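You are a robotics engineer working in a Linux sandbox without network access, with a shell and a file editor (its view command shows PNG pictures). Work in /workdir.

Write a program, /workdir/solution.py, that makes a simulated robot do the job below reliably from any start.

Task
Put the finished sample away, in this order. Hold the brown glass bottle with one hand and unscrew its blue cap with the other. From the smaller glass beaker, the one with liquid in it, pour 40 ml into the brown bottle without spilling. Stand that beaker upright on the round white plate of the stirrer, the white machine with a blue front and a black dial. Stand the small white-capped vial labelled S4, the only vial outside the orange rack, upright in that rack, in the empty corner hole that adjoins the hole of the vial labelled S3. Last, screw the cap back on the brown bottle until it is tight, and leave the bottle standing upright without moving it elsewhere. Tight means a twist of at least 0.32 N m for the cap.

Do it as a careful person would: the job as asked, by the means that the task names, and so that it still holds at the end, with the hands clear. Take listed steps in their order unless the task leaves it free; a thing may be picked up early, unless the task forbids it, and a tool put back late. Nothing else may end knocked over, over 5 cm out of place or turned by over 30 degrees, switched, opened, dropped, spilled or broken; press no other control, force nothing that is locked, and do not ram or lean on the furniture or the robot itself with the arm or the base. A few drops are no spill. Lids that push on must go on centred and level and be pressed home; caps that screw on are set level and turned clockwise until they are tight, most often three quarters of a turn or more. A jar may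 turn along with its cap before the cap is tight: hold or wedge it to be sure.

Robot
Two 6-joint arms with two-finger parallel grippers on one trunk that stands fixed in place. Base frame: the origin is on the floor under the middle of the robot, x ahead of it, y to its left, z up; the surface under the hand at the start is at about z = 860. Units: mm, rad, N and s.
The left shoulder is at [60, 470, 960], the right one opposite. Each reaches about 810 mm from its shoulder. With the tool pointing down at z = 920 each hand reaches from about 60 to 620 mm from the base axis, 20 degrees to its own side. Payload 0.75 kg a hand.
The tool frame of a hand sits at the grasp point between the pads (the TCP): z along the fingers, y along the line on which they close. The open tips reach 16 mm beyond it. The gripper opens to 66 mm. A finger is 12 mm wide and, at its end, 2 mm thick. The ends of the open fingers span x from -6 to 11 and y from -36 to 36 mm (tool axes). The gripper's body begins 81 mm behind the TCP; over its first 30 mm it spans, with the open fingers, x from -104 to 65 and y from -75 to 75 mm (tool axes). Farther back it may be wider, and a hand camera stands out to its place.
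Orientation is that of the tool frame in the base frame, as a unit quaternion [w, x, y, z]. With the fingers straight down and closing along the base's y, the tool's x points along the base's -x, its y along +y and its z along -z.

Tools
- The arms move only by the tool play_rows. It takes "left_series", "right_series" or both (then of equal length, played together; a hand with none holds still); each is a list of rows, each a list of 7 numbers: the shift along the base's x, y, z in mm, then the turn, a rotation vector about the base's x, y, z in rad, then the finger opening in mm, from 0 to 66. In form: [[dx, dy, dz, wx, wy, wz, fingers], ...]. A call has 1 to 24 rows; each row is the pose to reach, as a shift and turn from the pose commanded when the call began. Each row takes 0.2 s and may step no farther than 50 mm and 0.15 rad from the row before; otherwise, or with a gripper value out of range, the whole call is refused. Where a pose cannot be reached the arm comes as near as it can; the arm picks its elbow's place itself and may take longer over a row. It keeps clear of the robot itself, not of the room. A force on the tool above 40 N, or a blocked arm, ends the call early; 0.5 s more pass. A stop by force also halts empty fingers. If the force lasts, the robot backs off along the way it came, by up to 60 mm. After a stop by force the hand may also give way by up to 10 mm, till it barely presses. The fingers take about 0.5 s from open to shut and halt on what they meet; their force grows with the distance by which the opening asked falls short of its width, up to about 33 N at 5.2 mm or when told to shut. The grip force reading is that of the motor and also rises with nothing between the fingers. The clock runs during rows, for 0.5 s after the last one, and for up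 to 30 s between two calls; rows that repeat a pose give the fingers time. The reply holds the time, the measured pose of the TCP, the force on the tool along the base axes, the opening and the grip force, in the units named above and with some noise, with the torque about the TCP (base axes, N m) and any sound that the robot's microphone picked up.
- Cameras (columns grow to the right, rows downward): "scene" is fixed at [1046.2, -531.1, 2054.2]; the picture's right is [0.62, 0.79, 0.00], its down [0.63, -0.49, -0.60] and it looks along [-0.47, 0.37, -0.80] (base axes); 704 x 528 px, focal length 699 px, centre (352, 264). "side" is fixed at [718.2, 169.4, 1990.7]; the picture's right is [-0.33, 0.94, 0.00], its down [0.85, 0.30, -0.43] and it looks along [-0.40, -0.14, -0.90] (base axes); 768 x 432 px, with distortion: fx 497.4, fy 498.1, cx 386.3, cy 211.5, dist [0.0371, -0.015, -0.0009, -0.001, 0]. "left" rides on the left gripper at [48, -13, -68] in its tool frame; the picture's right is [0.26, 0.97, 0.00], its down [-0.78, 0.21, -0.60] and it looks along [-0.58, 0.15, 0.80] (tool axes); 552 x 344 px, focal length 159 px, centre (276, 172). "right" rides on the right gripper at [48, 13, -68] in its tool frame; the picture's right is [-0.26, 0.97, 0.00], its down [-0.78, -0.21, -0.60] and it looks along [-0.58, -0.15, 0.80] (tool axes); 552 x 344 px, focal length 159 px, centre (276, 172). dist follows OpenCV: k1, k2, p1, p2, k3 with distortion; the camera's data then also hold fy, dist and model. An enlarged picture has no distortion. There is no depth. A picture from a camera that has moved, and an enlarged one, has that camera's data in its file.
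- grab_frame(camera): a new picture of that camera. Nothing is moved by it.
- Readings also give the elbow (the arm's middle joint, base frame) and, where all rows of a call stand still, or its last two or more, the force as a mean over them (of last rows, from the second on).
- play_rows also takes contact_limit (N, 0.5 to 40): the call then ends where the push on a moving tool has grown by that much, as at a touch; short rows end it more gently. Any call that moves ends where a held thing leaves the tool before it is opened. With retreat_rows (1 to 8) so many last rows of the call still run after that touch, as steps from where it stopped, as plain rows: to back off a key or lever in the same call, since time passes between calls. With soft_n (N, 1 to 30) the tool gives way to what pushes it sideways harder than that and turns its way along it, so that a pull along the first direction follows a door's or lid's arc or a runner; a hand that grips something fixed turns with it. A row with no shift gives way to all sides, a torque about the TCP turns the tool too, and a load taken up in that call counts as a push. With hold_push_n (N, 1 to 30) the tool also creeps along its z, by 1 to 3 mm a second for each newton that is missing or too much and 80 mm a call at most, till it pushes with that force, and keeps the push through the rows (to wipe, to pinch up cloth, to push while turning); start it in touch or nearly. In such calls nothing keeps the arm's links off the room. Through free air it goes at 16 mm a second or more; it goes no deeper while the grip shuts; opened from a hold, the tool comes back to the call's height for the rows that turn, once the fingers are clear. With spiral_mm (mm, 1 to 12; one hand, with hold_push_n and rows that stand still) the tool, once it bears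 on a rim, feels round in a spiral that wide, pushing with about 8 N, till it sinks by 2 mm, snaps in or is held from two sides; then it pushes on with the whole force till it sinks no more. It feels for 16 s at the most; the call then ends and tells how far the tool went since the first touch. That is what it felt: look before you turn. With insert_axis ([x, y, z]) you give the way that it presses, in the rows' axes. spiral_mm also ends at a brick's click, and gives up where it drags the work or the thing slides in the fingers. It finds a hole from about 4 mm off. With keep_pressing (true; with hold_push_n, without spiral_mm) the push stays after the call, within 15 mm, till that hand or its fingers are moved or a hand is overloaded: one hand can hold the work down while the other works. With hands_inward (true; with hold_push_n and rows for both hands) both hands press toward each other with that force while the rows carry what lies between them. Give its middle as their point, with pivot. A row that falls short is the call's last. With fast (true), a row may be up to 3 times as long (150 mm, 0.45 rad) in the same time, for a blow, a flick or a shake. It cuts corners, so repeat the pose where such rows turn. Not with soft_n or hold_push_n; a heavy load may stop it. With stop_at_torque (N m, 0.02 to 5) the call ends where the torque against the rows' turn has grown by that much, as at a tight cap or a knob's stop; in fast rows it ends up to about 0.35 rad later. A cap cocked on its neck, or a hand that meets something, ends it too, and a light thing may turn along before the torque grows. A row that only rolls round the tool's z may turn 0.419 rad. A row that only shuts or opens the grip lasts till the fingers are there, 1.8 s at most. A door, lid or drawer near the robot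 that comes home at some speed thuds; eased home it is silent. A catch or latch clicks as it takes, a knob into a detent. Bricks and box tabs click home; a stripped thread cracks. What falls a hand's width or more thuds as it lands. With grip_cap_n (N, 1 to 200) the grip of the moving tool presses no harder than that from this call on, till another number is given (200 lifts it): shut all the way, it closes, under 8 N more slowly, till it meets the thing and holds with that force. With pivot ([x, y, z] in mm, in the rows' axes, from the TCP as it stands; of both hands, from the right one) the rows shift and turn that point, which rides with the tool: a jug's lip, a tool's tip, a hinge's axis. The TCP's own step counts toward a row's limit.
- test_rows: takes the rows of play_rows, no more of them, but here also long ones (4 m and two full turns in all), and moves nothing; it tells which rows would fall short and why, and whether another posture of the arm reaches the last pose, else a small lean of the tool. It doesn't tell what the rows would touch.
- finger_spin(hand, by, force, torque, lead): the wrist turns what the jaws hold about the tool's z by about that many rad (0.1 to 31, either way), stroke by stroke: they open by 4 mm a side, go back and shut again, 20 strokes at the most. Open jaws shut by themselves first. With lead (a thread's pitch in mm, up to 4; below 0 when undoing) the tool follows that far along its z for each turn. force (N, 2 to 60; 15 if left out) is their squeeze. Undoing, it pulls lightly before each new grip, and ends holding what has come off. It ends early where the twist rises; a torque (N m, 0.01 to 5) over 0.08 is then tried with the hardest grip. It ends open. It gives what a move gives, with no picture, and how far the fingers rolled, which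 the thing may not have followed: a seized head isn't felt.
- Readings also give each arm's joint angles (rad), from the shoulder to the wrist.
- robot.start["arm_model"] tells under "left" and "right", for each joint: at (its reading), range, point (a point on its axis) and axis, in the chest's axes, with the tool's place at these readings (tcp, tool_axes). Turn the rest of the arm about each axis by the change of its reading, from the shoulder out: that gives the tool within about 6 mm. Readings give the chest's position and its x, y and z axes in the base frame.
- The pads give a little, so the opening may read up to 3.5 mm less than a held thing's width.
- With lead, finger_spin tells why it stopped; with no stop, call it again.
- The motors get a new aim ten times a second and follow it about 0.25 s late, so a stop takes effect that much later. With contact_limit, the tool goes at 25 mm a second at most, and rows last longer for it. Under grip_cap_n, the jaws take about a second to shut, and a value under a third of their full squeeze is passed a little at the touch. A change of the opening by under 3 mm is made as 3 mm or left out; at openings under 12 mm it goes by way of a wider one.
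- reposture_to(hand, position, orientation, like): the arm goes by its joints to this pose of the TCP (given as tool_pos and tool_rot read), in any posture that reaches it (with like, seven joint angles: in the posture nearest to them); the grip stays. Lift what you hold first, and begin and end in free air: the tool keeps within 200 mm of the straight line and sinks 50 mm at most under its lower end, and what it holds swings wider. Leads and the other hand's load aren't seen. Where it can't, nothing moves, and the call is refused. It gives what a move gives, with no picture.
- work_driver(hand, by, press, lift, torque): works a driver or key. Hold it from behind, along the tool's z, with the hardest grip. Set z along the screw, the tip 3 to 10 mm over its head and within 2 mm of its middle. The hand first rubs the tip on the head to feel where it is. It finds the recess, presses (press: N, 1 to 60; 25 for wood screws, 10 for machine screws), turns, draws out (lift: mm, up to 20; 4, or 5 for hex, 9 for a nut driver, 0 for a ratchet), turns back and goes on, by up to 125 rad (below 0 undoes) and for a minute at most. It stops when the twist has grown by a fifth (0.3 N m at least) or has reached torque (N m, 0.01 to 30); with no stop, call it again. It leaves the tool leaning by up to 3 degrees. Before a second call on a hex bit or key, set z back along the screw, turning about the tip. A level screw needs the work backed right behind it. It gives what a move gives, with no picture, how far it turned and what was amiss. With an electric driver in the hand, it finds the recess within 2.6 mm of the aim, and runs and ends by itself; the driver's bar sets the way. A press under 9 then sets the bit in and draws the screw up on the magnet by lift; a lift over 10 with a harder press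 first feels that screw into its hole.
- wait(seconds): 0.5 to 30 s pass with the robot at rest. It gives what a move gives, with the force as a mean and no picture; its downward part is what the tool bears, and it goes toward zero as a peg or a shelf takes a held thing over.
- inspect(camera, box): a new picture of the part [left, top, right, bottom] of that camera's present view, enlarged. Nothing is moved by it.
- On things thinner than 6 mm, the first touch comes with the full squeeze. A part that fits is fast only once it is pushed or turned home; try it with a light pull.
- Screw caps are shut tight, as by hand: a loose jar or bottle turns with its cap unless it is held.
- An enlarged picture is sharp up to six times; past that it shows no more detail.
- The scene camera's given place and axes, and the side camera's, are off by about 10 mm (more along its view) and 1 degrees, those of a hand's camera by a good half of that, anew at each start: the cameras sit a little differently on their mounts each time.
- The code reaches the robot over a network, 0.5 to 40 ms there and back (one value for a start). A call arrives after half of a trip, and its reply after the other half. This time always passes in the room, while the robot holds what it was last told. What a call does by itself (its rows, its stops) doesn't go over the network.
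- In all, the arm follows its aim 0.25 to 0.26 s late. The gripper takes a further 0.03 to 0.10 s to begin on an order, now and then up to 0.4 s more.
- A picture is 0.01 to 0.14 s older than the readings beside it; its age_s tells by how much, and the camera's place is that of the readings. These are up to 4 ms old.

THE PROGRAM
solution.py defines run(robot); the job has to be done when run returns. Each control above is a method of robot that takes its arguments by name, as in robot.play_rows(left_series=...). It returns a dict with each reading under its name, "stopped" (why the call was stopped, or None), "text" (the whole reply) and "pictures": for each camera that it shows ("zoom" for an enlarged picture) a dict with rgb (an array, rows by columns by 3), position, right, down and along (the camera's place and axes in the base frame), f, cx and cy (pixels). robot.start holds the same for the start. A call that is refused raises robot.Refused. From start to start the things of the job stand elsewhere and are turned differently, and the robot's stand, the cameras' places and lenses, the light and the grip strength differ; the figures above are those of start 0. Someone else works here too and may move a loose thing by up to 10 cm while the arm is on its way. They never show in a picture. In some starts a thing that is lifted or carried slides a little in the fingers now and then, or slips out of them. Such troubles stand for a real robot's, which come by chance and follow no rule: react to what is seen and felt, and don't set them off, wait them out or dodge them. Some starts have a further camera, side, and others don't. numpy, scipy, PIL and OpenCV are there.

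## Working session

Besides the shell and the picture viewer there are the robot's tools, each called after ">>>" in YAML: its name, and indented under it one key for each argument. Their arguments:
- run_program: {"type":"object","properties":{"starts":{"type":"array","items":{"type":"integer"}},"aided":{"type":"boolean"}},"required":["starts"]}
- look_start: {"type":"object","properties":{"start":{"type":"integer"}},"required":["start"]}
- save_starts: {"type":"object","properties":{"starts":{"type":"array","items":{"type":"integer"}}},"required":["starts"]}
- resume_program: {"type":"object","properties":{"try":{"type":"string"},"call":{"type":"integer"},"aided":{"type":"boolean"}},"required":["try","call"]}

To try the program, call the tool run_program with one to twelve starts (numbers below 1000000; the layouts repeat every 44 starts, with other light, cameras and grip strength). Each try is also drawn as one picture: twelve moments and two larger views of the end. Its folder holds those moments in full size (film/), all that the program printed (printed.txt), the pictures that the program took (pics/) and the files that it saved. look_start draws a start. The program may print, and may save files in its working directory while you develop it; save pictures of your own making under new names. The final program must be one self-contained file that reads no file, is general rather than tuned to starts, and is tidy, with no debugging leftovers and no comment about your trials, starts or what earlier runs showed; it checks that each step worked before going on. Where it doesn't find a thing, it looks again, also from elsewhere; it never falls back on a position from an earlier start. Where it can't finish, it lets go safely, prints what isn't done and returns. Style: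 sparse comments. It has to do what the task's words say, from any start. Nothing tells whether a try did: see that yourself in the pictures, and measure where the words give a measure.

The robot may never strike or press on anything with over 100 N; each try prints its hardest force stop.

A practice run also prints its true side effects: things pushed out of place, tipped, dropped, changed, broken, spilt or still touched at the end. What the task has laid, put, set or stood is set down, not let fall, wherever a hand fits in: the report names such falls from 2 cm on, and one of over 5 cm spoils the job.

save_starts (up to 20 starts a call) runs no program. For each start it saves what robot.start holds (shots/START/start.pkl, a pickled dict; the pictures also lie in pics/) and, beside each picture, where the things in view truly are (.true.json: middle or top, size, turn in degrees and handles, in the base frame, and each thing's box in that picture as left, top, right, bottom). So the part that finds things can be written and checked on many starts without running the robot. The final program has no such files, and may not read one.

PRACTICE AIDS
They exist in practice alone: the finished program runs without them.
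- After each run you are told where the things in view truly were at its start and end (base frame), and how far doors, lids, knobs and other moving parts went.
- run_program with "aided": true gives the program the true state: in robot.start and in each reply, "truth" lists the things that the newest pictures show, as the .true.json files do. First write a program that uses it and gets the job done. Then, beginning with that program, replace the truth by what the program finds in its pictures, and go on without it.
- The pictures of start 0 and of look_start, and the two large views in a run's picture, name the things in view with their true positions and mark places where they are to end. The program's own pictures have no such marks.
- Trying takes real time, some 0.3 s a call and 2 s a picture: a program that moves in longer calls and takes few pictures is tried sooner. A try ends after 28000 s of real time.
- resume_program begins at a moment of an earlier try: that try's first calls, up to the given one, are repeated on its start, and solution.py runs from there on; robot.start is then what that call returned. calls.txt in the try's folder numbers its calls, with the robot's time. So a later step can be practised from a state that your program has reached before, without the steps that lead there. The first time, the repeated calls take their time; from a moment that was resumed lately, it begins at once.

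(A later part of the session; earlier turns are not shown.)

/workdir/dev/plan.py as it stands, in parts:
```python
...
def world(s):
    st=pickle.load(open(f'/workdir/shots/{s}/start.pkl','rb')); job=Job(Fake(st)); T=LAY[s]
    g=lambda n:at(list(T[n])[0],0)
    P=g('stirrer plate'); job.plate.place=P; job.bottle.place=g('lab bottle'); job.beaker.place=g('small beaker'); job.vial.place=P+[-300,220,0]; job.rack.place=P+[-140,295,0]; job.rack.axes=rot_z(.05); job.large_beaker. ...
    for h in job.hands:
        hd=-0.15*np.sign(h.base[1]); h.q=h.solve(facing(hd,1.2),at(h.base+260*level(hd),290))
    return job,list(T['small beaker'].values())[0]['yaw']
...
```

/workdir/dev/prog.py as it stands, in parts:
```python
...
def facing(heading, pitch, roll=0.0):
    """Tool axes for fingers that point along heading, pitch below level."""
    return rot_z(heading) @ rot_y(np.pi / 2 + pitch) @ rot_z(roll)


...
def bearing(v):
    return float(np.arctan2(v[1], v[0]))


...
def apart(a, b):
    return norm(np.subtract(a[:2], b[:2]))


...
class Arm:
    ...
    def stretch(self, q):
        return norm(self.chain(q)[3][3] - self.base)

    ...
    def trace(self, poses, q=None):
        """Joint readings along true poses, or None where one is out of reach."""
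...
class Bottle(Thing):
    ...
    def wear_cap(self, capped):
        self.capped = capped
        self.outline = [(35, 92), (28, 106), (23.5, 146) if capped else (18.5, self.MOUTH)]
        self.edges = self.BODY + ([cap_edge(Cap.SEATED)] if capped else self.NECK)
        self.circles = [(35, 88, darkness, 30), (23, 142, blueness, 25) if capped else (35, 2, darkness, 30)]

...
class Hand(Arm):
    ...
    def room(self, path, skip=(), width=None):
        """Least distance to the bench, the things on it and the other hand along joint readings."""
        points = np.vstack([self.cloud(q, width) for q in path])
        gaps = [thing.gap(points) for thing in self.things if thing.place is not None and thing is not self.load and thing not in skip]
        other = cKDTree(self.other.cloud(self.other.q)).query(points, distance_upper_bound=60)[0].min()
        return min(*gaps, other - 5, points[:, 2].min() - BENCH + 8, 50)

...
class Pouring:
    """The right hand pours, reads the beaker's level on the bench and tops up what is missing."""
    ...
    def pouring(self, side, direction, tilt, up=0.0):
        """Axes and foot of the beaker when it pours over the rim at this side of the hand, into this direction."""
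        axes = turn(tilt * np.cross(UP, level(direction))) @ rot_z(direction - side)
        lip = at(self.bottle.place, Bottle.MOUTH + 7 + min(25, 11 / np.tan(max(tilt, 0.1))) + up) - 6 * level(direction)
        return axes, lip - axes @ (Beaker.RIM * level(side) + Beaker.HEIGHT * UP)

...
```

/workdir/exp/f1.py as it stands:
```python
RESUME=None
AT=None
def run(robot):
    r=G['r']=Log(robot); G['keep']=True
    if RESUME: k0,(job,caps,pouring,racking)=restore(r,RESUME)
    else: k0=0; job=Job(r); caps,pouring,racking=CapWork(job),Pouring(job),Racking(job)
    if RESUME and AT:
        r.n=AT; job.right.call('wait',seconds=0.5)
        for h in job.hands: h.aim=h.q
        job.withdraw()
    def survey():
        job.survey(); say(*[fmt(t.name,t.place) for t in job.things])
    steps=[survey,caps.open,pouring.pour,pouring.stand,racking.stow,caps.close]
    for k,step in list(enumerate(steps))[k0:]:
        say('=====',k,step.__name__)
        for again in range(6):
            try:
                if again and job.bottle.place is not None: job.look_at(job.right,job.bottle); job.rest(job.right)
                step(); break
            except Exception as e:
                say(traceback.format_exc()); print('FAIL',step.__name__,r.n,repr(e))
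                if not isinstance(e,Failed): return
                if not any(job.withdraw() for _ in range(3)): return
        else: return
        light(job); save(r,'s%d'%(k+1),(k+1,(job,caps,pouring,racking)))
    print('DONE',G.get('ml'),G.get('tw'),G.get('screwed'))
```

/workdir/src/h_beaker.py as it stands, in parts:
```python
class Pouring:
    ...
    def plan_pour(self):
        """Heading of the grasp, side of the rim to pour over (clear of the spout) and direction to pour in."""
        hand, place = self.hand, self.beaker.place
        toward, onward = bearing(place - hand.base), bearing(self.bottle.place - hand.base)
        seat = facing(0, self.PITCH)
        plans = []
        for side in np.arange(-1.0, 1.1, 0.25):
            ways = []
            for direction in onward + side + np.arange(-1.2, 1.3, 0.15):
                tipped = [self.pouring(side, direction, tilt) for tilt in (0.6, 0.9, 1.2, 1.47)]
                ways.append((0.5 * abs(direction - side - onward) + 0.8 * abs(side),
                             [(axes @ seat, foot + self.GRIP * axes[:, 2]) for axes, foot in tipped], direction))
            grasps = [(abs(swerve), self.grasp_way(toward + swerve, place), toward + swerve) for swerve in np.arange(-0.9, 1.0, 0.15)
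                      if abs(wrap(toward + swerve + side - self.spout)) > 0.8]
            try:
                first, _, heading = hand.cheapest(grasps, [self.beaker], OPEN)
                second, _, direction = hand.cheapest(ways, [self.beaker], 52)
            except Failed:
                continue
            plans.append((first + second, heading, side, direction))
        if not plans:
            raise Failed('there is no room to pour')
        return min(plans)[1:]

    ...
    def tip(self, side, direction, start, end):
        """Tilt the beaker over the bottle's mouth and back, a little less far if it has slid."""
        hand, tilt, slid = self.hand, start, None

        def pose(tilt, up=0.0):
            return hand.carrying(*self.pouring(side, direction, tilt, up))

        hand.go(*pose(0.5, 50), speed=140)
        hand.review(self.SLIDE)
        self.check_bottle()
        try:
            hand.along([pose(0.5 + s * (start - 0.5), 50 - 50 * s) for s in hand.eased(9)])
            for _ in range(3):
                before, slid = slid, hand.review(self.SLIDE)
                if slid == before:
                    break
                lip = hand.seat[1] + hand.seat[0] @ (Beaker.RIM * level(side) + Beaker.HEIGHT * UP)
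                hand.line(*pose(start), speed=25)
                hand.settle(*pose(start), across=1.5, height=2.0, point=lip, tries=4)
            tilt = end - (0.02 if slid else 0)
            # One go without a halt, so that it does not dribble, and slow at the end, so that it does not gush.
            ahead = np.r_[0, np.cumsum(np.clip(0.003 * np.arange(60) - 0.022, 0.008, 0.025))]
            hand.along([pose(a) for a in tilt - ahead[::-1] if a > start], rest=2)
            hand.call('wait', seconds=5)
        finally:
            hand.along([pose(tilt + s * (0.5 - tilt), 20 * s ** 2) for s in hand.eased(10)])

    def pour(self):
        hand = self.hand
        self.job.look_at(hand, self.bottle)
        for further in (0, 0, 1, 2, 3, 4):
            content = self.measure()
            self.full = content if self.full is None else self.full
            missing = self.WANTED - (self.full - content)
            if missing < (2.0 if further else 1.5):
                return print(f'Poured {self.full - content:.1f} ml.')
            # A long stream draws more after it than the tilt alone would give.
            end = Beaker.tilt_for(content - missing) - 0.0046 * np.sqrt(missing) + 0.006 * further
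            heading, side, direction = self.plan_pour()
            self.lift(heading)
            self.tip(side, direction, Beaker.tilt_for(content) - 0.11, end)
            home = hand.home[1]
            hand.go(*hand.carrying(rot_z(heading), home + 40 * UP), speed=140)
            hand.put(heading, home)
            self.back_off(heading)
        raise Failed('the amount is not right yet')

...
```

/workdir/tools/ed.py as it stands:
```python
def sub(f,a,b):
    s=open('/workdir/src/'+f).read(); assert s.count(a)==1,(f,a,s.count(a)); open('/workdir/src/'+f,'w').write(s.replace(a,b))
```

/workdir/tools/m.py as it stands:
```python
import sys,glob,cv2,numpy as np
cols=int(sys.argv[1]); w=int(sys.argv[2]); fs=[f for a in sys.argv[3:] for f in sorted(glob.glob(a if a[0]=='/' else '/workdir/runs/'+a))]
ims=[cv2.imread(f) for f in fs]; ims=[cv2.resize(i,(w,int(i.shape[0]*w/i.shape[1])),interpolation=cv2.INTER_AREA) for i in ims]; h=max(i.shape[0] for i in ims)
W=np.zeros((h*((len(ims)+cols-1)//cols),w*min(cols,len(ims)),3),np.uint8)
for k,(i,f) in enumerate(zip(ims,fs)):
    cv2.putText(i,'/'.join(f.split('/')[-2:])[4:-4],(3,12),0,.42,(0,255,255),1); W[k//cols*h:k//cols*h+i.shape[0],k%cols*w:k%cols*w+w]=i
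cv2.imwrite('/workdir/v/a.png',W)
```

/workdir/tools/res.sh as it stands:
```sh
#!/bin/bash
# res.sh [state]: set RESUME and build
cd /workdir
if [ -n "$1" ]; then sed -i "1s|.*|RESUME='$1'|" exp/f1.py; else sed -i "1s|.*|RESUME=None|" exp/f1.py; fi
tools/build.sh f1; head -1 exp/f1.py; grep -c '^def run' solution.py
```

```bash
cd /workdir/dev && cat > plan2.py <<'E'
from plan import *
for s in map(int,sys.argv[1:]):
    job,yaw=world(s); L,R=job.hands; job.bottle.wear_cap(False); p=Pouring(job); seat=facing(0,p.PITCH); tw=bearing(job.bottle.place-R.base)
    print(s,'d',round(apart(job.bottle.place,R.base)))
    for side in np.arange(-1.5,1.6,.25):
        o=[]
        for sw in np.arange(-1.2,1.3,.3):
            d=tw+side+sw
            path=R.trace([(a@seat,f+38*a[:,2]) for a,f in (p.pouring(side,d,t_,u) for t_,u in ((.5,50),(.9,0),(1.2,0),(1.47,0)))])
            o.append('   -        ' if path is None else '%3d/%3d r%3d'%(R.stretch(path[0]),max(map(R.stretch,path[1:])),R.room(path,[job.beaker],52)))
        print('%5.2f'%side,*o,sep=' |')
E
python3 plan2.py 13 18 11
```

```text
13 d 605
-1.50 |591/537 r -4 |548/497 r -4 |513/468 r -4 |491/458 r -4 |487/466 r -4 |500/503 r -4 |529/553 r -4 |   -         |   -        
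-1.25 |594/536 r  1 |554/503 r  1 |521/483 r  1 |502/479 r  1 |499/509 r  1 |513/554 r  1 |   -         |   -         |   -        
-1.00 |600/544 r  9 |562/519 r  9 |532/506 r  9 |515/526 r  9 |513/565 r  9 |   -         |   -         |   -         |   -        
-0.75 |   -         |572/543 r 16 |544/553 r 16 |528/584 r 16 |   -         |   -         |   -         |   -         |   -        
-0.50 |   -         |583/586 r 21 |   -         |   -         |   -         |   -         |   -         |   -         |   -        
-0.25 |   -         |   -         |   -         |   -         |   -         |   -         |   -         |   -         |   -        
 0.00 |   -         |   -         |   -         |   -         |   -         |   -         |   -         |   -         |   -        
 0.25 |   -         |   -         |   -         |   -         |   -         |   -         |   -         |   -         |   -        
 0.50 |   -         |   -         |   -         |   -         |   -         |   -         |   -         |583/586 r 21 |   -        
 0.75 |   -         |   -         |   -         |   -         |   -         |528/584 r 16 |544/553 r 16 |572/543 r 16 |   -        
 1.00 |   -         |   -         |   -         |   -         |513/565 r  9 |515/526 r  9 |532/506 r  9 |562/519 r  9 |600/544 r  9
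 1.25 |   -         |   -         |   -         |513/554 r  1 |499/509 r  1 |502/479 r  1 |521/483 r  1 |554/503 r  1 |594/536 r  1
 1.50 |   -         |   -         |529/553 r -4 |500/503 r -4 |487/466 r -4 |491/458 r -4 |513/468 r -4 |548/497 r -4 |591/537 r -4
18 d 607
-1.50 |593/539 r -4 |550/498 r -4 |515/470 r -4 |493/459 r -4 |489/468 r -4 |502/505 r -4 |530/555 r -4 |   -         |   -        
-1.25 |596/538 r  1 |555/505 r  1 |523/484 r  1 |504/481 r  1 |501/511 r  1 |515/556 r  1 |   -         |   -         |   -        
-1.00 |   -         |564/521 r  9 |534/508 r  9 |516/528 r  9 |515/566 r  9 |   -         |   -         |   -         |   -        
-0.75 |   -         |574/545 r 16 |546/555 r 16 |529/586 r 16 |   -         |   -         |   -         |   -         |   -        
-0.50 |   -         |584/587 r 21 |   -         |   -         |   -         |   -         |   -         |   -         |   -        
-0.25 |   -         |   -         |   -         |   -         |   -         |   -         |   -         |   -         |   -        
 0.00 |   -         |   -         |   -         |   -         |   -         |   -         |   -         |   -         |   -        
 0.25 |   -         |   -         |   -         |   -         |   -         |   -         |   -         |   -         |   -        
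 0.50 |   -         |   -         |   -         |   -         |   -         |   -         |   -         |584/587 r 21 |   -        
 0.75 |   -         |   -         |   -         |   -         |   -         |529/586 r 16 |546/555 r 16 |574/545 r 16 |   -        
 1.00 |   -         |   -         |   -         |   -         |515/566 r  9 |516/528 r  9 |534/508 r  9 |564/521 r  9 |   -        
 1.25 |   -         |   -         |   -         |515/556 r  1 |501/511 r  1 |504/481 r  1 |523/484 r  1 |555/505 r  1 |596/538 r  1
 1.50 |   -         |   -         |530/555 r -4 |502/505 r -4 |489/468 r -4 |493/459 r -4 |515/470 r -4 |550/498 r -4 |593/539 r -4
11 d 594
-1.50 |580/526 r -4 |537/485 r -4 |502/457 r -4 |481/446 r -4 |476/455 r -4 |489/492 r -4 |518/542 r -4 |558/594 r -4 |   -        
-1.25 |584/525 r  1 |543/492 r  1 |511/472 r  1 |492/468 r  1 |489/498 r  1 |503/543 r  1 |531/592 r  1 |   -         |   -        
-1.00 |590/534 r  9 |551/508 r  9 |522/495 r  9 |504/515 r  9 |503/554 r  9 |517/597 r  9 |   -         |   -         |   -        
-0.75 |597/551 r 16 |562/532 r 16 |534/542 r 16 |518/573 r 16 |   -         |   -         |   -         |   -         |   -        
-0.50 |   -         |572/575 r 21 |545/599 r 21 |   -         |   -         |   -         |   -         |   -         |   -        
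-0.25 |   -         |   -         |   -         |   -         |   -         |   -         |   -         |   -         |   -        
 0.00 |   -         |   -         |   -         |   -         |   -         |   -         |   -         |   -         |   -        
 0.25 |   -         |   -         |   -         |   -         |   -         |   -         |   -         |   -         |   -        
 0.50 |   -         |   -         |   -         |   -         |   -         |   -         |545/599 r 21 |572/575 r 21 |   -        
 0.75 |   -         |   -         |   -         |   -         |   -         |518/573 r 16 |534/542 r 16 |562/532 r 16 |597/551 r 16
 1.00 |   -         |   -         |   -         |517/597 r  9 |503/554 r  9 |504/515 r  9 |522/495 r  9 |551/508 r  9 |590/534 r  9
 1.25 |   -         |   -         |531/592 r  1 |503/543 r  1 |489/498 r  1 |492/468 r  1 |511/472 r  1 |543/492 r  1 |584/525 r  1
 1.50 |   -         |558/594 r -4 |518/542 r -4 |489/492 r -4 |476/455 r -4 |481/446 r -4 |502/457 r -4 |537/485 r -4 |580/526 r -4
```

```bash
cd /workdir && PYTHONPATH=tools python3 - <<'E'
from ed import sub
sub('h_beaker.py','''                tipped = [self.pouring(side, direction, tilt) for tilt in (0.6, 0.9, 1.2, 1.47)]
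''','''                tipped = [self.pouring(side, direction, *way) for way in ((0.5, 50), (0.6, 0), (0.9, 0), (1.2, 0), (1.47, 0))]
''')
sub('h_beaker.py','(2.0 if further else 1.5)','(2.0 if further > 1 else 1.5)')
sub('h_beaker.py','- 0.0046 * np.sqrt(missing) + 0.006 * further','- 0.0052 * np.sqrt(missing) + 0.004 + 0.009 * further')
sub('h_beaker.py','(0.02 if slid else 0)','(0.017 if slid else 0)')
E
tools/res.sh; python3 tools/m.py 3 520 '060_start189/f166_*_Bottle.jpg' '059_start176/f446_*_Bottle.jpg'; grep -h 'fit Bottle mind' runs/060*/log.txt | awk '$8<0.35{printf "%s:%s/%s ", $1,$6,$8}'; echo; for f in runs/057*/log.txt runs/060*/log.txt; do grep -B4 ' shut .* brown bottle' $f | grep 'fit Bottle confirm' | awk '{printf "%s ", $7}'; done; cd dev; python3 plan.py 13 18 11 14 16 6 21 1
```

```text
RESUME=None
1
[166:n52/0.19 [132:n49/0.29 [134:n60/0.27 [166:n57/0.30 [189:n62/0.26 [222:n53/0.34 [244:n48/0.25 [246:n56/0.30 [257:n48/0.21 [259:n57/0.32 [334:n90/0.34 [141:n65/0.28 [193:n69/0.30 [253:n66/0.33 [266:n67/0.33 [287:n74/0.32 [138:n86/0.34 [192:n86/0.31 
13 | d605 | right hold sw-0.15 p-0.00 rm36 | lean0.62 -0.9..0.3 | pour sw0.00 side-0.75 dir-0.45 rm6 st568 q3 0.8 q4 0.8 | vial p0.9 sw0.20/0.20 | 12s
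18 | d607 | right hold sw-0.30 p-0.00 rm46 | lean0.50 -1.0..0.1 | pour sw0.00 side-0.75 dir-0.45 rm6 st569 q3 0.8 q4 0.8 | vial p0.9 sw0.20/0.20 | 14s
11 | d593 | right hold sw0.00 p-0.00 rm47 | lean0.50 -0.8..0.4 | pour sw0.00 side-0.50 dir-0.90 rm12 st575 q3 0.6 q4 1.2 | vial p0.9 sw0.20/0.20 | 12s
14 | d580 | right hold sw0.00 p-0.00 rm47 | lean0.20 -1.0..1.0 | pour sw0.00 side-0.50 dir-0.90 rm12 st563 q3 0.7 q4 1.1 | vial p0.9 sw0.20/-0.30 | 11s
16 | d562 | left hold sw0.15 p-0.00 rm23 | lean0.35 -0.4..1.0 | pour sw0.00 side-0.50 dir-0.60 rm12 st571 q3 0.7 q4 0.9 | vial p0.9 sw0.20/0.20 | 14s
6 | d535 | left hold sw0.45 p-0.00 rm14 | lean0.20 -0.6..1.0 | pour sw0.00 side0.25 dir1.05 rm19 st568 q3 0.6 q4 1.3 | vial p0.8 sw0.20/0.20 | 13s
21 | d517 | left hold sw0.60 p-0.00 rm22 | lean0.20 -0.4..1.0 | pour sw0.00 side-0.25 dir-0.75 rm19 st570 q3 0.5 q4 1.1 | vial p0.8 sw0.20/0.20 | 15s
1 | d511 | left hold sw0.00 p-0.00 rm36 | lean0.00 -1.3..1.4 | pour sw0.00 side0.25 dir0.75 rm19 st564 q3 0.5 q4 1.0 | vial p0.9 sw0.20/0.20 | 3s
```

View /workdir/v/a.png

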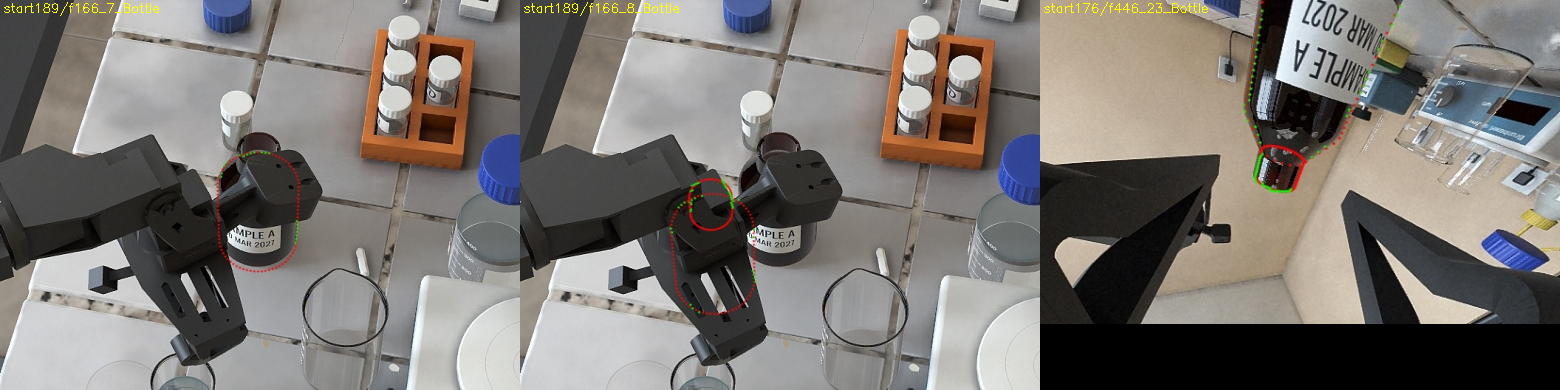

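```bash
cd /workdir; ls; wc -l src/*.py; cat tools/res.sh tools/build.sh; ls runs | tail -15
```

```text
__pycache__
dev
exp
pics
runs
shots
solution.py
src
start0
tools
v
  383 src/a_core.py
  214 src/b_survey.py
  179 src/c_fit.py
  280 src/d_things.py
  241 src/e_hand.py
  171 src/f_job.py
  322 src/g_bottle.py
  176 src/h_beaker.py
   92 src/i_vial.py
   29 src/z_run.py
 2087 total
#!/bin/bash
# res.sh [state]: set RESUME and build
cd /workdir
if [ -n "$1" ]; then sed -i "1s|.*|RESUME='$1'|" exp/f1.py; else sed -i "1s|.*|RESUME=None|" exp/f1.py; fi
tools/build.sh f1; head -1 exp/f1.py; grep -c '^def run' solution.py
#!/bin/bash
# build.sh [exp]: with an experiment file -> dev build; without -> final build
cd /workdir
cat src/[a-y]_*.py dev/harness.py > dev/prog.py
if [ -n "$1" ]; then cat dev/prog.py dev/inst.py exp/$1.py > solution.py; else cat src/[a-z]_*.py > solution.py; fi
python3 -m py_compile solution.py
057_start187
058_start182
059_start176
060_start188
060_start189
060_start190
060_start191
060_start192
060_start193
060_start194
060_start195
060_start196
060_start197
060_start198
060_start199
```

```bash
cd /workdir; cat src/a_core.py src/e_hand.py
```

```text
"""Put the finished sample away: open the bottle, pour, stow beaker and vial, close the bottle.

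Units are mm, rad, N and ml. The arms are first calibrated against the bench top.
"""
import copy

import cv2
import numpy as np
from scipy.ndimage import map_coordinates
from scipy.optimize import least_squares, minimize
from scipy.spatial import cKDTree
from scipy.spatial.transform import Rotation

BENCH = 860.0
UP = np.array([0.0, 0.0, 1.0])
OPEN = 66.0


class Failed(Exception):
    """A step could not be done."""


def turn(vector):
    return Rotation.from_rotvec(vector).as_matrix()


def turn_of(matrix):
    return Rotation.from_matrix(matrix).as_rotvec()


def rot_y(a):
    c, s = np.cos(a), np.sin(a)
    return np.array([[c, 0, s], [0, 1, 0], [-s, 0, c]])


def rot_z(a):
    c, s = np.cos(a), np.sin(a)
    return np.array([[c, -s, 0], [s, c, 0], [0, 0, 1]])


def facing(heading, pitch, roll=0.0):
    """Tool axes for fingers that point along heading, pitch below level."""
    return rot_z(heading) @ rot_y(np.pi / 2 + pitch) @ rot_z(roll)


def norm(v):
    return float(np.linalg.norm(v))


def unit(v):
    return np.asarray(v, float) / norm(v)


def wrap(a):
    return (a + np.pi) % (2 * np.pi) - np.pi


def bearing(v):
    return float(np.arctan2(v[1], v[0]))


def level(a):
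    return np.array([np.cos(a), np.sin(a), 0.0])


def at(xy, height):
    return np.array([xy[0], xy[1], BENCH + height])


def apart(a, b):
    return norm(np.subtract(a[:2], b[:2]))


class View:
    """A picture with its pinhole camera."""

    def __init__(self, picture):
        self.rgb = picture['rgb']
        self.f = picture['f']
        self.centre = np.array([picture['cx'], picture['cy']], float)
        self.p = np.array(picture['position'], float)
        u, _, v = np.linalg.svd(np.array([picture[k] for k in ('right', 'down', 'along')], float).T)
        self.R = u @ v
        self.signals = {}

    def signal(self, make):
        if make not in self.signals:
            self.signals[make] = make(self.rgb)
        return self.signals[make]

    def placed(self, R, p):
        view = copy.copy(self)
        view.R, view.p = R, p
        return view

    def shifted(self, x):
        return self.placed(turn(x[3:]) @ self.R, self.p + x[:3])

    def depth(self, points):
        return (np.asarray(points, float) - self.p) @ self.R[:, 2]

    def project(self, points):
        d = (np.asarray(points, float) - self.p) @ self.R
        return self.centre + self.f * d[..., :2] / np.maximum(d[..., 2:], 1e-3)

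    def ray(self, uv):
        d = (np.asarray(uv, float) - self.centre) / self.f
        return np.concatenate([d, np.ones(d.shape[:-1] + (1,))], -1) @ self.R.T

    def hit(self, uv, height=0.0):
        d = self.ray(uv)
        return self.p + d * ((BENCH + height - self.p[2]) / d[..., 2:])

    def inside(self, uv, margin=0):
        h, w = self.rgb.shape[:2]
        return (uv[..., 0] > margin) & (uv[..., 0] < w - margin) & (uv[..., 1] > margin) & (uv[..., 1] < h - margin)

    def sample(self, image, uv):
        uv = (uv - 0.5).astype(np.float32)
        return cv2.remap(image, uv[..., 0], uv[..., 1], cv2.INTER_LINEAR, borderMode=cv2.BORDER_REPLICATE)


class Arm:
    """One arm: kinematics, calibration and moves that allow for the joints' friction."""

    UPPER, UPPER_LEAN, FORE, HAND = 305.85, 0.196, 300.0, 199.8
    JOINTS = [0, 1, 3, 4, 5, 6]
    PLAY = np.array([0.0025, 0.018, 0.008, 0.002, 0.003, 0.002])
    STIFFNESS = 1000 * np.array([100.0, 265.0, 227.0, 20.0, 37.0, 12.0])
    LEAST_BEND = 0.42
    other = None

    def __init__(self, robot, side):
        self.robot, self.side = robot, side
        start = robot.start
        model = start['arm_model'][side]
        self.base = np.add(start['chest position'], model['point'][1])
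        self.sign = np.array([1.0] * 6 if side == 'right' else [-1.0, 1, 1, -1, 1, -1])
        self.limits = np.array(model['range'])[self.JOINTS].T
        self.error = np.zeros(15)
        self.camera_error, self.camera_spread = np.zeros(6), np.array([5, 5, 6, 0.008, 0.008, 0.008])
        self.grip = OPEN
        self.read(start)
        self.aim, self.push = self.q, np.zeros(6)
        R, p = self.forward(self.q)
        camera = View(start['pictures'][side])
        self.mount = R.T @ camera.R, R.T @ (camera.p - p)
        self.frame = camera.rgb.shape[1::-1], camera.f, camera.centre

    def chain(self, q):
        waist = rot_z(q[0])
        elbow = self.base + (waist @ rot_y(q[1] + self.UPPER_LEAN))[:, 2] * self.UPPER
        fore = waist @ rot_y(q[1] + q[2])
        wrist = elbow + fore[:, 2] * self.FORE
        rolled = fore @ rot_z(q[3])
        R = rolled @ rot_y(q[4]) @ rot_z(q[5])
        axes = np.array([UP, waist[:, 1], waist[:, 1], fore[:, 2], rolled[:, 1], R[:, 2]])
        return R, wrist + R[:, 2] * self.HAND, axes, np.array([self.base, self.base, elbow, wrist, wrist, wrist])

    def forward(self, q):
        return self.chain(q)[:2]

    def jacobian(self, q):
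        _, p, axes, points = self.chain(q)
        return np.vstack([np.cross(axes, p - points).T, axes.T])

    def levers(self, q):
        """How far upper arm, forearm and hand stand out from the shoulder's plumb line, each up to 1."""
        R, _, axes, _ = self.chain(q)
        out = np.cross(R[:, 2], -UP)
        return np.sin(q[1] + self.UPPER_LEAN), np.sin(q[1] + q[2]), axes @ out

    def sag(self, q):
        upper, fore, hand = self.levers(q)
        return 1e-3 * np.array([0, 18 * upper + 13 * fore + 5 * hand[1], 4 * fore + 2 * hand[2], 0, 5 * hand[4], 0])

    def offsets(self, q, error=None):
        e = self.error if error is None else error
        upper, fore, hand = self.levers(q)
        return e[:6] + [0, e[12] * (upper + 0.7 * fore), e[13] * fore, e[14] * hand[3], e[14] * hand[4], 0]

    def pose(self, q=None, error=None):
        """True axes and place of the tool at these joint readings."""
        q = self.q if q is None else q
        return self.forward(q + self.offsets(q, error))

    def eye(self, q=None, error=None):
        e = self.error if error is None else error
        R, p = self.pose(q, e)
        return R @ turn(e[9:12]) @ self.mount[0], p + R @ (self.mount[1] + e[6:9])

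    def balls(self, q):
        """Balls (x, y, z, radius) that roughly cover the arm."""
        R, p, _, joints = self.chain(q)
        nodes = np.c_[[self.base - 100 * UP, self.base, joints[2], joints[3], p - 130 * R[:, 2], p - 90 * R[:, 2], p],
                      [60, 50, 40, 40, 40, 75, 20]]
        camera = np.r_[p + R @ [75, 0, -75], 45]
        return np.vstack([np.linspace(a, b, n) for a, b, n in zip(nodes, nodes[1:], (2, 7, 7, 2, 1, 4))] + [camera])

    def hides(self, eye, points, q=None):
        """Which points the arm hides from an eye."""
        balls = self.balls(self.q if q is None else q)
        rays = np.reshape(points, (-1, 3)) - eye
        length = np.linalg.norm(rays, axis=1, keepdims=True)
        along = rays / length @ (balls[:, :3] - eye).T
        return np.any((((balls[:, :3] - eye) ** 2).sum(1) - along ** 2 < balls[:, 3] ** 2) & (along < length), axis=1)

    def stretch(self, q):
        return norm(self.chain(q)[3][3] - self.base)

    def solve(self, R, p, near=None):
        """Joint readings that truly put the tool at this pose, or None."""
        w = p - R[:, 2] * self.HAND - self.base
        out = np.hypot(w[0], w[1])
        c = (w @ w - self.UPPER ** 2 - self.FORE ** 2) / (2 * self.UPPER * self.FORE)
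        if not -1 < c < np.cos(self.LEAST_BEND - self.UPPER_LEAN):
            return None
        bend = np.arccos(c)
        lean = np.arctan2(out, w[2]) - np.arctan2(self.FORE * np.sin(bend), self.UPPER + self.FORE * np.cos(bend))
        M = (rot_z(bearing(w)) @ rot_y(lean + bend)).T @ R
        found = []
        for s in (1, -1):
            q = np.array([bearing(w), lean - self.UPPER_LEAN, bend + self.UPPER_LEAN, np.arctan2(s * M[1, 2], s * M[0, 2]),
                          s * np.arccos(np.clip(M[2, 2], -1, 1)), np.arctan2(s * M[2, 1], -s * M[2, 0])])
            q -= self.offsets(q - self.offsets(q))
            if np.all(q > self.limits[0] + 0.03) and np.all(q < self.limits[1] - 0.03):
                found.append(q)
        return min(found, key=lambda q: abs(q[3]) if near is None else np.abs(q - near).sum(), default=None)

    def read(self, reply):
        self.reply = reply
        self.width = reply[self.side + '_grip_width']
        q = np.array(reply[self.side + '_joint angles'])[self.JOINTS] * self.sign
        _, p, axes, points = self.chain(q)
        at_elbow = np.zeros((3, 6))
        at_elbow[:, :2] = np.cross(axes[:2], points[2] - self.base).T
        A = np.vstack([self.jacobian(q)[:3] / 0.15, at_elbow / 0.15, np.eye(6) / 6e-4])
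        b = np.r_[(reply[self.side + '_tool_pos'] - p) / 0.15, (reply[self.side + '_elbow'] - points[2]) / 0.15, np.zeros(6)]
        self.q = q + np.linalg.lstsq(A, b, rcond=None)[0]

    def call(self, tool, **arguments):
        reply = getattr(self.robot, tool)(**arguments)
        for arm in (self, self.other):
            arm.read(reply)
        return reply

    @property
    def lag(self):
        """How far the motors' aim leads the joints: what friction can explain, and any push asked for."""
        return self.push + np.clip(self.aim - self.push - self.q, -self.PLAY, self.PLAY)

    def play(self, aims, grip=None, **options):
        """Send motor aims (joint space) as rows; gives why it stopped, or None."""
        self.grip = self.grip if grip is None else float(np.clip(grip, 0, OPEN))
        while len(aims):
            last = self.q + self.lag
            R0, p0 = Ra, pa = self.forward(last - self.sag(last))
            rows = []
            while len(aims) and len(rows) < 24:
                share = 1.0
                while True:
                    aim = last + share * (aims[0] - last)
                    R, p = self.forward(aim - self.sag(aim))
                    if norm(p - pa) < 48 and norm(turn_of(R @ Ra.T)) < 0.145:
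                        break
                    share *= 0.7
                aims = aims[1:] if share == 1 else aims
                last, Ra, pa = aim, R, p
                rows.append([float(v) for v in (*(p - p0), *turn_of(R @ R0.T), self.grip)])
            stop = self.call('play_rows', **{self.side + '_series': rows}, **options)['stopped']
            self.aim = last
            if stop:
                for arm in (self, self.other):
                    arm.aim, arm.push = arm.q + arm.sag(arm.q), np.zeros(6)
                return stop
        return None

    def give(self):
        """How far the tool yields upward, in mm for each newton."""
        return float(self.jacobian(self.q)[2] ** 2 @ (1 / self.STIFFNESS))

    def press(self, force):
        """Keep bearing down with this force on what the tool rests on."""
        push = -force * self.jacobian(self.q)[2] / self.STIFFNESS
        if not self.play([self.q + self.lag + s * (push - self.push) for s in (0.3, 0.6, 0.85, 1)]):
            self.push = push

    def follow(self, path, rest=0, **options):
        """Pass through joint readings, one a row, leading each joint by its friction."""
        aims, lag, last = [], self.lag, self.q
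        for q in path:
            lag = np.clip(lag + 6 * (q - last), -self.PLAY, self.PLAY)
            aims.append(q + lag)
            last = q
        return self.play(aims + aims[-1:] * rest, **options)

    @staticmethod
    def eased(rows):
        """Shares of a way that takes this many rows at full speed, with a soft start and stop."""
        n = int(np.ceil(rows)) + (3 if rows > 1 else 1)
        k = np.arange(n)
        speed = np.minimum(1, np.minimum((k + 1) / 2.5, (n - k - 0.5) / 3))
        return np.cumsum(speed) / speed.sum()

    def swing(self, goal, speed=180.0, **options):
        """Go to joint readings by the joints."""
        poses = [self.forward(self.q + s * (goal - self.q)) for s in np.linspace(0, 1, 9)]
        way = max(max(norm(b[1] - a[1]), 300 * norm(turn_of(b[0] @ a[0].T))) for a, b in zip(poses, poses[1:])) * 8
        way = max(way, 150 * np.abs(goal - self.q).max())
        return self.follow([self.q + s * (goal - self.q) for s in self.eased(way / (0.2 * speed))], **options)

    def trace(self, poses, q=None):
        """Joint readings along true poses, or None where one is out of reach."""
        path = []
        for R, p in poses:
            q = self.solve(R, p, q)
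            if q is None:
                return None
            path.append(q)
        return path

    def line(self, R, p, speed=100.0, **options):
        """Go straight to a true pose, or by the joints where a straight wrist would have to flip."""
        R0, p0 = self.pose()
        w = turn_of(R @ R0.T)
        way = max(norm(p - p0), 200 * norm(w))
        path = self.trace([(turn(s * w) @ R0, p0 + s * (p - p0)) for s in self.eased(way / (0.2 * speed))], self.q)
        if path is None or abs(self.q[4]) < 0.05 or np.abs(np.diff([self.q] + path, axis=0)).max() > 0.5:
            goal = self.solve(R, p, self.q)
            if goal is None:
                raise Failed(f'the {self.side} hand does not reach {np.round(p)}')
            return self.swing(goal, speed, **options)
        return self.follow(path, **options)

    def nudge(self, R, p, slack, tilt, point):
        """Bring a point of the tool to its place at this pose. Shoulder and elbow stick, so they move only if they must."""
        Rn, pn = self.pose()
        J = self.jacobian(self.q + self.offsets(self.q))
        J[:3] += np.cross(J[3:].T, Rn @ point).T
        scale = np.r_[slack, [tilt] * 3]
        A, b = J / scale[:, None], np.r_[p + R @ point - pn - Rn @ point, turn_of(R @ Rn.T)] / scale
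        for free in ([0, 3, 4, 5], [0, 2, 3, 4, 5], [0, 1, 3, 4, 5], list(range(6))):
            step = np.zeros(6)
            step[free] = np.linalg.solve(A[:, free].T @ A[:, free] + 100 * np.eye(len(free)), A[:, free].T @ b)
            if norm(b - A @ step) < 0.8:
                break
        lag = np.where(np.abs(step) > 4e-4, np.sign(step) * self.PLAY, self.lag)
        lag[1:3] = np.where(step[1:3] == 0, 0.3 * self.lag[1:3], lag[1:3])
        first, last = self.q + 0.3 * self.lag + 0.7 * lag, self.q + step + lag
        return self.play([first + s * (last - first) for s in (0, 0.3, 0.55, 0.75, 0.9, 1, 1)])

    def settle(self, R, p, across=0.7, height=2.0, tilt=0.02, point=np.zeros(3), tries=6):
        """Correct the rest error of a point of the tool."""
        for _ in range(tries):
            Rn, pn = self.pose()
            miss = p + R @ point - pn - Rn @ point
            if norm(miss[:2]) < across and abs(miss[2]) < height and norm(turn_of(R @ Rn.T)) < tilt:
                return True
            self.nudge(R, p, [across / 3, across / 3, height], tilt, point)
        return False

    def fingers(self, width, rest=1, **options):
        return self.play([self.q + self.lag] * (1 + rest), grip=width, **options)

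    def look(self, target=None, radius=None):
        """A picture from the hand, enlarged round a target if one is given."""
        (w, h), f, centre = self.frame
        R, p = self.eye()
        box = [0, 0, w, h] if target is None else box_round((target - p) @ R, radius, f, centre, w, h)
        view = View(self.robot.inspect(camera=self.side, box=box)['pictures']['zoom']).placed(R, p)
        view.q = self.q.copy()
        return view


def box_round(d, radius, f, centre, w, h):
    """Part of a w by h picture that shows a ball at d (camera axes)."""
    if d[2] < 20:
        return [0, 0, w, h]
    uv = centre + f * d[:2] / d[2]
    half_h = float(np.clip(radius * f * norm(d) / d[2] ** 2, h / 12, h / 2))
    half = np.array([half_h * w / h, half_h])
    uv = np.clip(uv, half, [w, h] - half)
    return [int(round(v)) for v in (*(uv - half), *(uv + half))]


class Slipped(Failed):
    """What a hand held has left it."""


def block(xs, ys, zs, step=14):
    grid = np.stack(np.meshgrid(*[np.linspace(a, b, 2 + int(abs(b - a) / step)) for a, b in (xs, ys, zs)]), -1).reshape(-1, 3)
    return grid[np.any((grid == grid.min(0)) | (grid == grid.max(0)), axis=1)]


class Hand(Arm):
    """An arm with its shape, what it holds, and moves that keep clear of the things around."""

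    BODY = np.vstack([block((31, 65), (-30, 30), (-85, -51)), block((-104, -25), (-22, 22), (-125, -81)),
                      block((-22, 22), (-75, 75), (-111, -81)), block((-30, 30), (-30, 30), (-215, -111), 25)])
    FINGER = np.array([(x, y, 16 - d) for d in (0, 7, 14, 22, 30, 40, 52, 65, 80)
                       for x in np.linspace(-1 - 0.36 * min(d, 60), 8.5 + 0.33 * min(d, 65), 3)
                       for y in (0.1 * d, 3 + 0.42 * min(d, 55))])

    def __init__(self, robot, side, things, watch):
        super().__init__(robot, side)
        self.things, self.watch = things, watch
        self.load = self.seat = self.first_seat = self.load_width = self.home = None

    def cloud(self, q, width=None):
        """Points on hand, forearm and load."""
        R, p, _, joints = self.chain(q + self.offsets(q))
        finger = self.FINGER + [0, (self.width if width is None else width) / 2, 0]
        points = [self.BODY, finger, finger * [1, -1, 1]]
        if self.load:
            radius, height = self.load.outline[-1]
            points.append(self.seat[1] + np.vstack([ring(radius, 0, 12), ring(radius, height, 12)]) @ self.seat[0].T)
        fore = np.linspace(joints[2], joints[3], 8)[:, None] + 32 * np.vstack([np.eye(3), -np.eye(3)])
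        return np.vstack([p + np.vstack(points) @ R.T, fore.reshape(-1, 3)])

    def beside(self, q, width):
        """This hand for planning, with the other one at these joint readings."""
        hand = copy.copy(self)
        hand.other = copy.copy(self.other)
        hand.other.q, hand.other.width = q, width
        return hand

    def room(self, path, skip=(), width=None):
        """Least distance to the bench, the things on it and the other hand along joint readings."""
        points = np.vstack([self.cloud(q, width) for q in path])
        gaps = [thing.gap(points) for thing in self.things if thing.place is not None and thing is not self.load and thing not in skip]
        other = cKDTree(self.other.cloud(self.other.q)).query(points, distance_upper_bound=60)[0].min()
        return min(*gaps, other - 5, points[:, 2].min() - BENCH + 8, 50)

    def cost(self, poses, skip=(), width=None):
        """What lack of room and of reach at these poses counts for."""
        path = self.trace(poses)
        room = 0 if path is None else self.room(path, skip, width)
        if room < 3:
            return np.inf
        stretches = [self.stretch(q) for q in path]
        return (0.1 * max(0, 20 - room) + 0.2 * max(0, 10 - room)
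                + 0.04 * max(0, max(stretches) - 570) + 0.1 * max(0, 115 - min(stretches)))

    def cheapest(self, options, skip=(), width=None):
        """Of (cost, poses, ...) the cheapest, with its whole cost."""
        found, least = None, np.inf
        for option in sorted(options, key=lambda option: option[0]):
            if option[0] >= least:
                break
            cost = option[0] + self.cost(option[1], skip, width)
            if cost < least:
                found, least = option, cost
        if found is None:
            raise Failed(f'the {self.side} hand has no room or reach')
        return least, *found[1:]

    def best(self, options, skip=(), width=None):
        return self.cheapest(options, skip, width)[1:]

    def play(self, aims, grip=None, **options):
        stop = super().play(aims, grip, **options)
        if self.load and self.grip == 0 and (self.width < self.load_width - 8 or 'left the' in (stop or '')):
            thing, self.load = self.load, None
            thing.place = at(self.pose()[1], 0)
            raise Slipped(f'the {thing.name} slipped from the {self.side} hand')
        return stop

    def raised(self, q, lift, stretch=575):
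        """Joint readings with the tool higher, drawn back as far as its reach needs."""
        R, p = self.pose(q)
        for back in np.arange(0, 200, 10):
            higher = self.solve(R, p + lift * UP - back * level(q[0]), q)
            if higher is not None and self.stretch(higher) < max(stretch, self.stretch(q) + 2):
                return higher
        return q

    def rise(self, height=200):
        """Go up, at first as straight as the arm can."""
        for most, stretch, speed in ((32, 596, 60), (np.inf, 575, 120)):
            lift = min(most, BENCH + height - self.pose()[1][2])
            if lift > 8:
                self.reach(*self.pose(self.raised(self.q, lift, stretch)), speed)

    def arrived(self, R, p, within):
        Rn, pn = self.pose()
        return norm(p - pn) < within and norm(turn_of(R @ Rn.T)) < 0.2

    def lowness(self, q):
        """How far the hand has to rise to pass over the things, wherever they may have been moved to."""
        lack = BENCH + 155 - self.cloud(q)[:, 2].min()
        return lack if lack > 10 else 0

    def route(self, goal, least):
        """Stops on a free way to joint readings, which are reached from at least so far above."""
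        wanted, routes = min(30, self.room([self.q]) - 2, self.room([goal]) - 2), []
        for first, last in ((0, 0), (60, 0), (0, 60), (60, 60), (130, 60), (60, 130), (130, 130), (200, 200)):
            stops = [self.raised(q, lift) for q, lift in ((self.q, first), (goal, max(last, least))) if lift] + [goal]
            path = np.vstack([np.linspace(a, b, 3 + int(12 * np.abs(b - a).max())) for a, b in zip([self.q] + stops, stops)])
            routes.append((self.room(path), stops))
            if routes[-1][0] >= wanted:
                break
        room, stops = max(routes, key=lambda route: route[0])
        if room < min(wanted, 8):
            raise Failed(f'the {self.side} hand finds no free way')
        return stops

    def travel(self, goal, speed=180.0):
        """Go to joint readings: up, across and down, unless they are close by."""
        if goal is None or self.room([goal]) < -3:
            raise Failed(f'the {self.side} hand has no room or reach')
        for _ in range(3):
            p, low = self.pose()[1], self.lowness(goal)
            far = apart(p, self.pose(goal)[1]) > 75
            if far:
                self.rise(p[2] - BENCH + self.lowness(self.q))
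            for q in self.route(goal, low if far else 0):
                stop = self.swing(q, speed, rest=int(q is goal))
                if stop:
                    break
                if low:
                    self.watch()
            if not stop and self.arrived(*self.pose(goal), 30):
                # With the wrist almost straight, the hand creeps on after its readings have come to rest.
                if abs(goal[4]) < 0.35:
                    self.call('wait', seconds=2)
                return
        raise Failed(f'the {self.side} arm is held up')

    def go(self, R, p, speed=180.0):
        self.travel(self.solve(R, p), speed)

    def reach(self, R, p, speed=60.0):
        """A straight move that has to arrive."""
        for _ in range(2):
            if not self.line(R, p, speed) and self.arrived(R, p, 12):
                return
        raise Failed(f'the {self.side} hand is held up')

    def along(self, poses, **options):
        """Pass through true poses, one a row."""
        path = self.trace(poses, self.q)
        if path is None:
            raise Failed(f'the {self.side} hand does not reach so far')
        return self.follow(path, **options)

    def shut(self, name, least, most):
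        self.fingers(0, rest=2)
        if not least < self.width < most:
            width = self.width
            self.fingers(OPEN)
            raise Failed(f'the fingers shut to {width:.0f} mm on the {name}')

    def take(self, thing, heading, height, foot=None):
        """Note how an upright thing sits in the shut fingers, which hold it at this height."""
        foot = thing.place if foot is None else foot
        R, p = self.pose()
        up = unit(R.T @ UP * [1, 0, 1])
        middle = R.T @ (foot + height * UP - p) * [1, 0, 1]
        ahead = R.T @ level(heading)
        ahead = unit(ahead - up * (ahead @ up))
        self.load, self.load_width, self.home = thing, self.width, (heading, foot)
        self.seat = self.first_seat = np.column_stack([ahead, np.cross(up, ahead), up]), middle - height * up

    def carried(self):
        """Axes and foot of the load."""
        R, p = self.pose()
        return R @ self.seat[0], p + R @ self.seat[1]

    def carrying(self, axes, foot):
        """The tool's pose that gives the load these axes and this foot."""
        R = axes @ self.seat[0].T
        return R, foot - R @ self.seat[1]

    def review(self, limit=np.inf):
        """Measure how the load sits now; gives how far it has slid since it was taken, which may not pass the limit."""
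        view, (R, p) = self.look(), self.pose()
        self.seat = self.load.follow(view.placed(R.T @ view.R, R.T @ (view.p - p)), *self.seat)
        axes, foot = (now - first for now, first in zip(self.seat, self.first_seat))
        slid = max(norm(foot), norm(foot + self.load.outline[-1][1] * axes[:, 2]))
        if slid > limit:
            raise Failed(f'the {self.load.name} has slid in the fingers')
        return slid

    def hover(self, axes, foot, across, height=2.5, tries=6):
        """Bring the load to rest with these axes at this foot."""
        return self.settle(*self.carrying(axes, foot), across, height, point=self.seat[1], tries=tries)

    def ease(self, axes, foot):
        """Lower the load in steps, till it is at this foot or held up; gives the way that is left."""
        start = height = self.carried()[1][2]
        stuck, strain = 0.0, np.zeros(6)
        for _ in range(30):
            if height < foot[2] + 1.5:
                break
            self.nudge(*self.carrying(axes, np.r_[foot[:2], height - 3]), [0.25, 0.25, 1.0], 0.03, self.seat[1])
            moved = height - self.carried()[1][2]
            height -= moved
            stuck, strain = (0.0, 0.0) if moved > 2 else (stuck + 3 - moved, strain + self.aim - self.q - self.lag)
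            if stuck > (2.5 + 2 * self.give()) * (1 if height < start - 2 else 2):
                self.play([self.q + self.lag - s * strain for s in (0.5, 1)])
                self.aim = self.q
                break
        return height - foot[2]

    def feel_in(self):
        """Feel round on a rim; tells whether that ended before its time ran out."""
        return bool(self.play([self.q + self.lag] * 3, hold_push_n=4, spiral_mm=4, insert_axis=[0, 0, -1]))

    def put(self, heading, foot):
        """Set the load down and open the fingers."""
        axes = rot_z(heading)
        self.review()
        self.reach(*self.carrying(axes, foot + 12 * UP))
        self.hover(axes, foot + 10 * UP, across=2.0, height=3.0, tries=3)
        self.ease(axes, foot - 15 * UP)
        self.let_go()

    def let_go(self, opening=OPEN):
        if self.load:
            self.load.place, self.load = self.carried()[1], None
        if self.push.any():
            self.press(0)
        self.play([self.q + 0.3 * self.lag])
        self.fingers(opening, rest=2)
```

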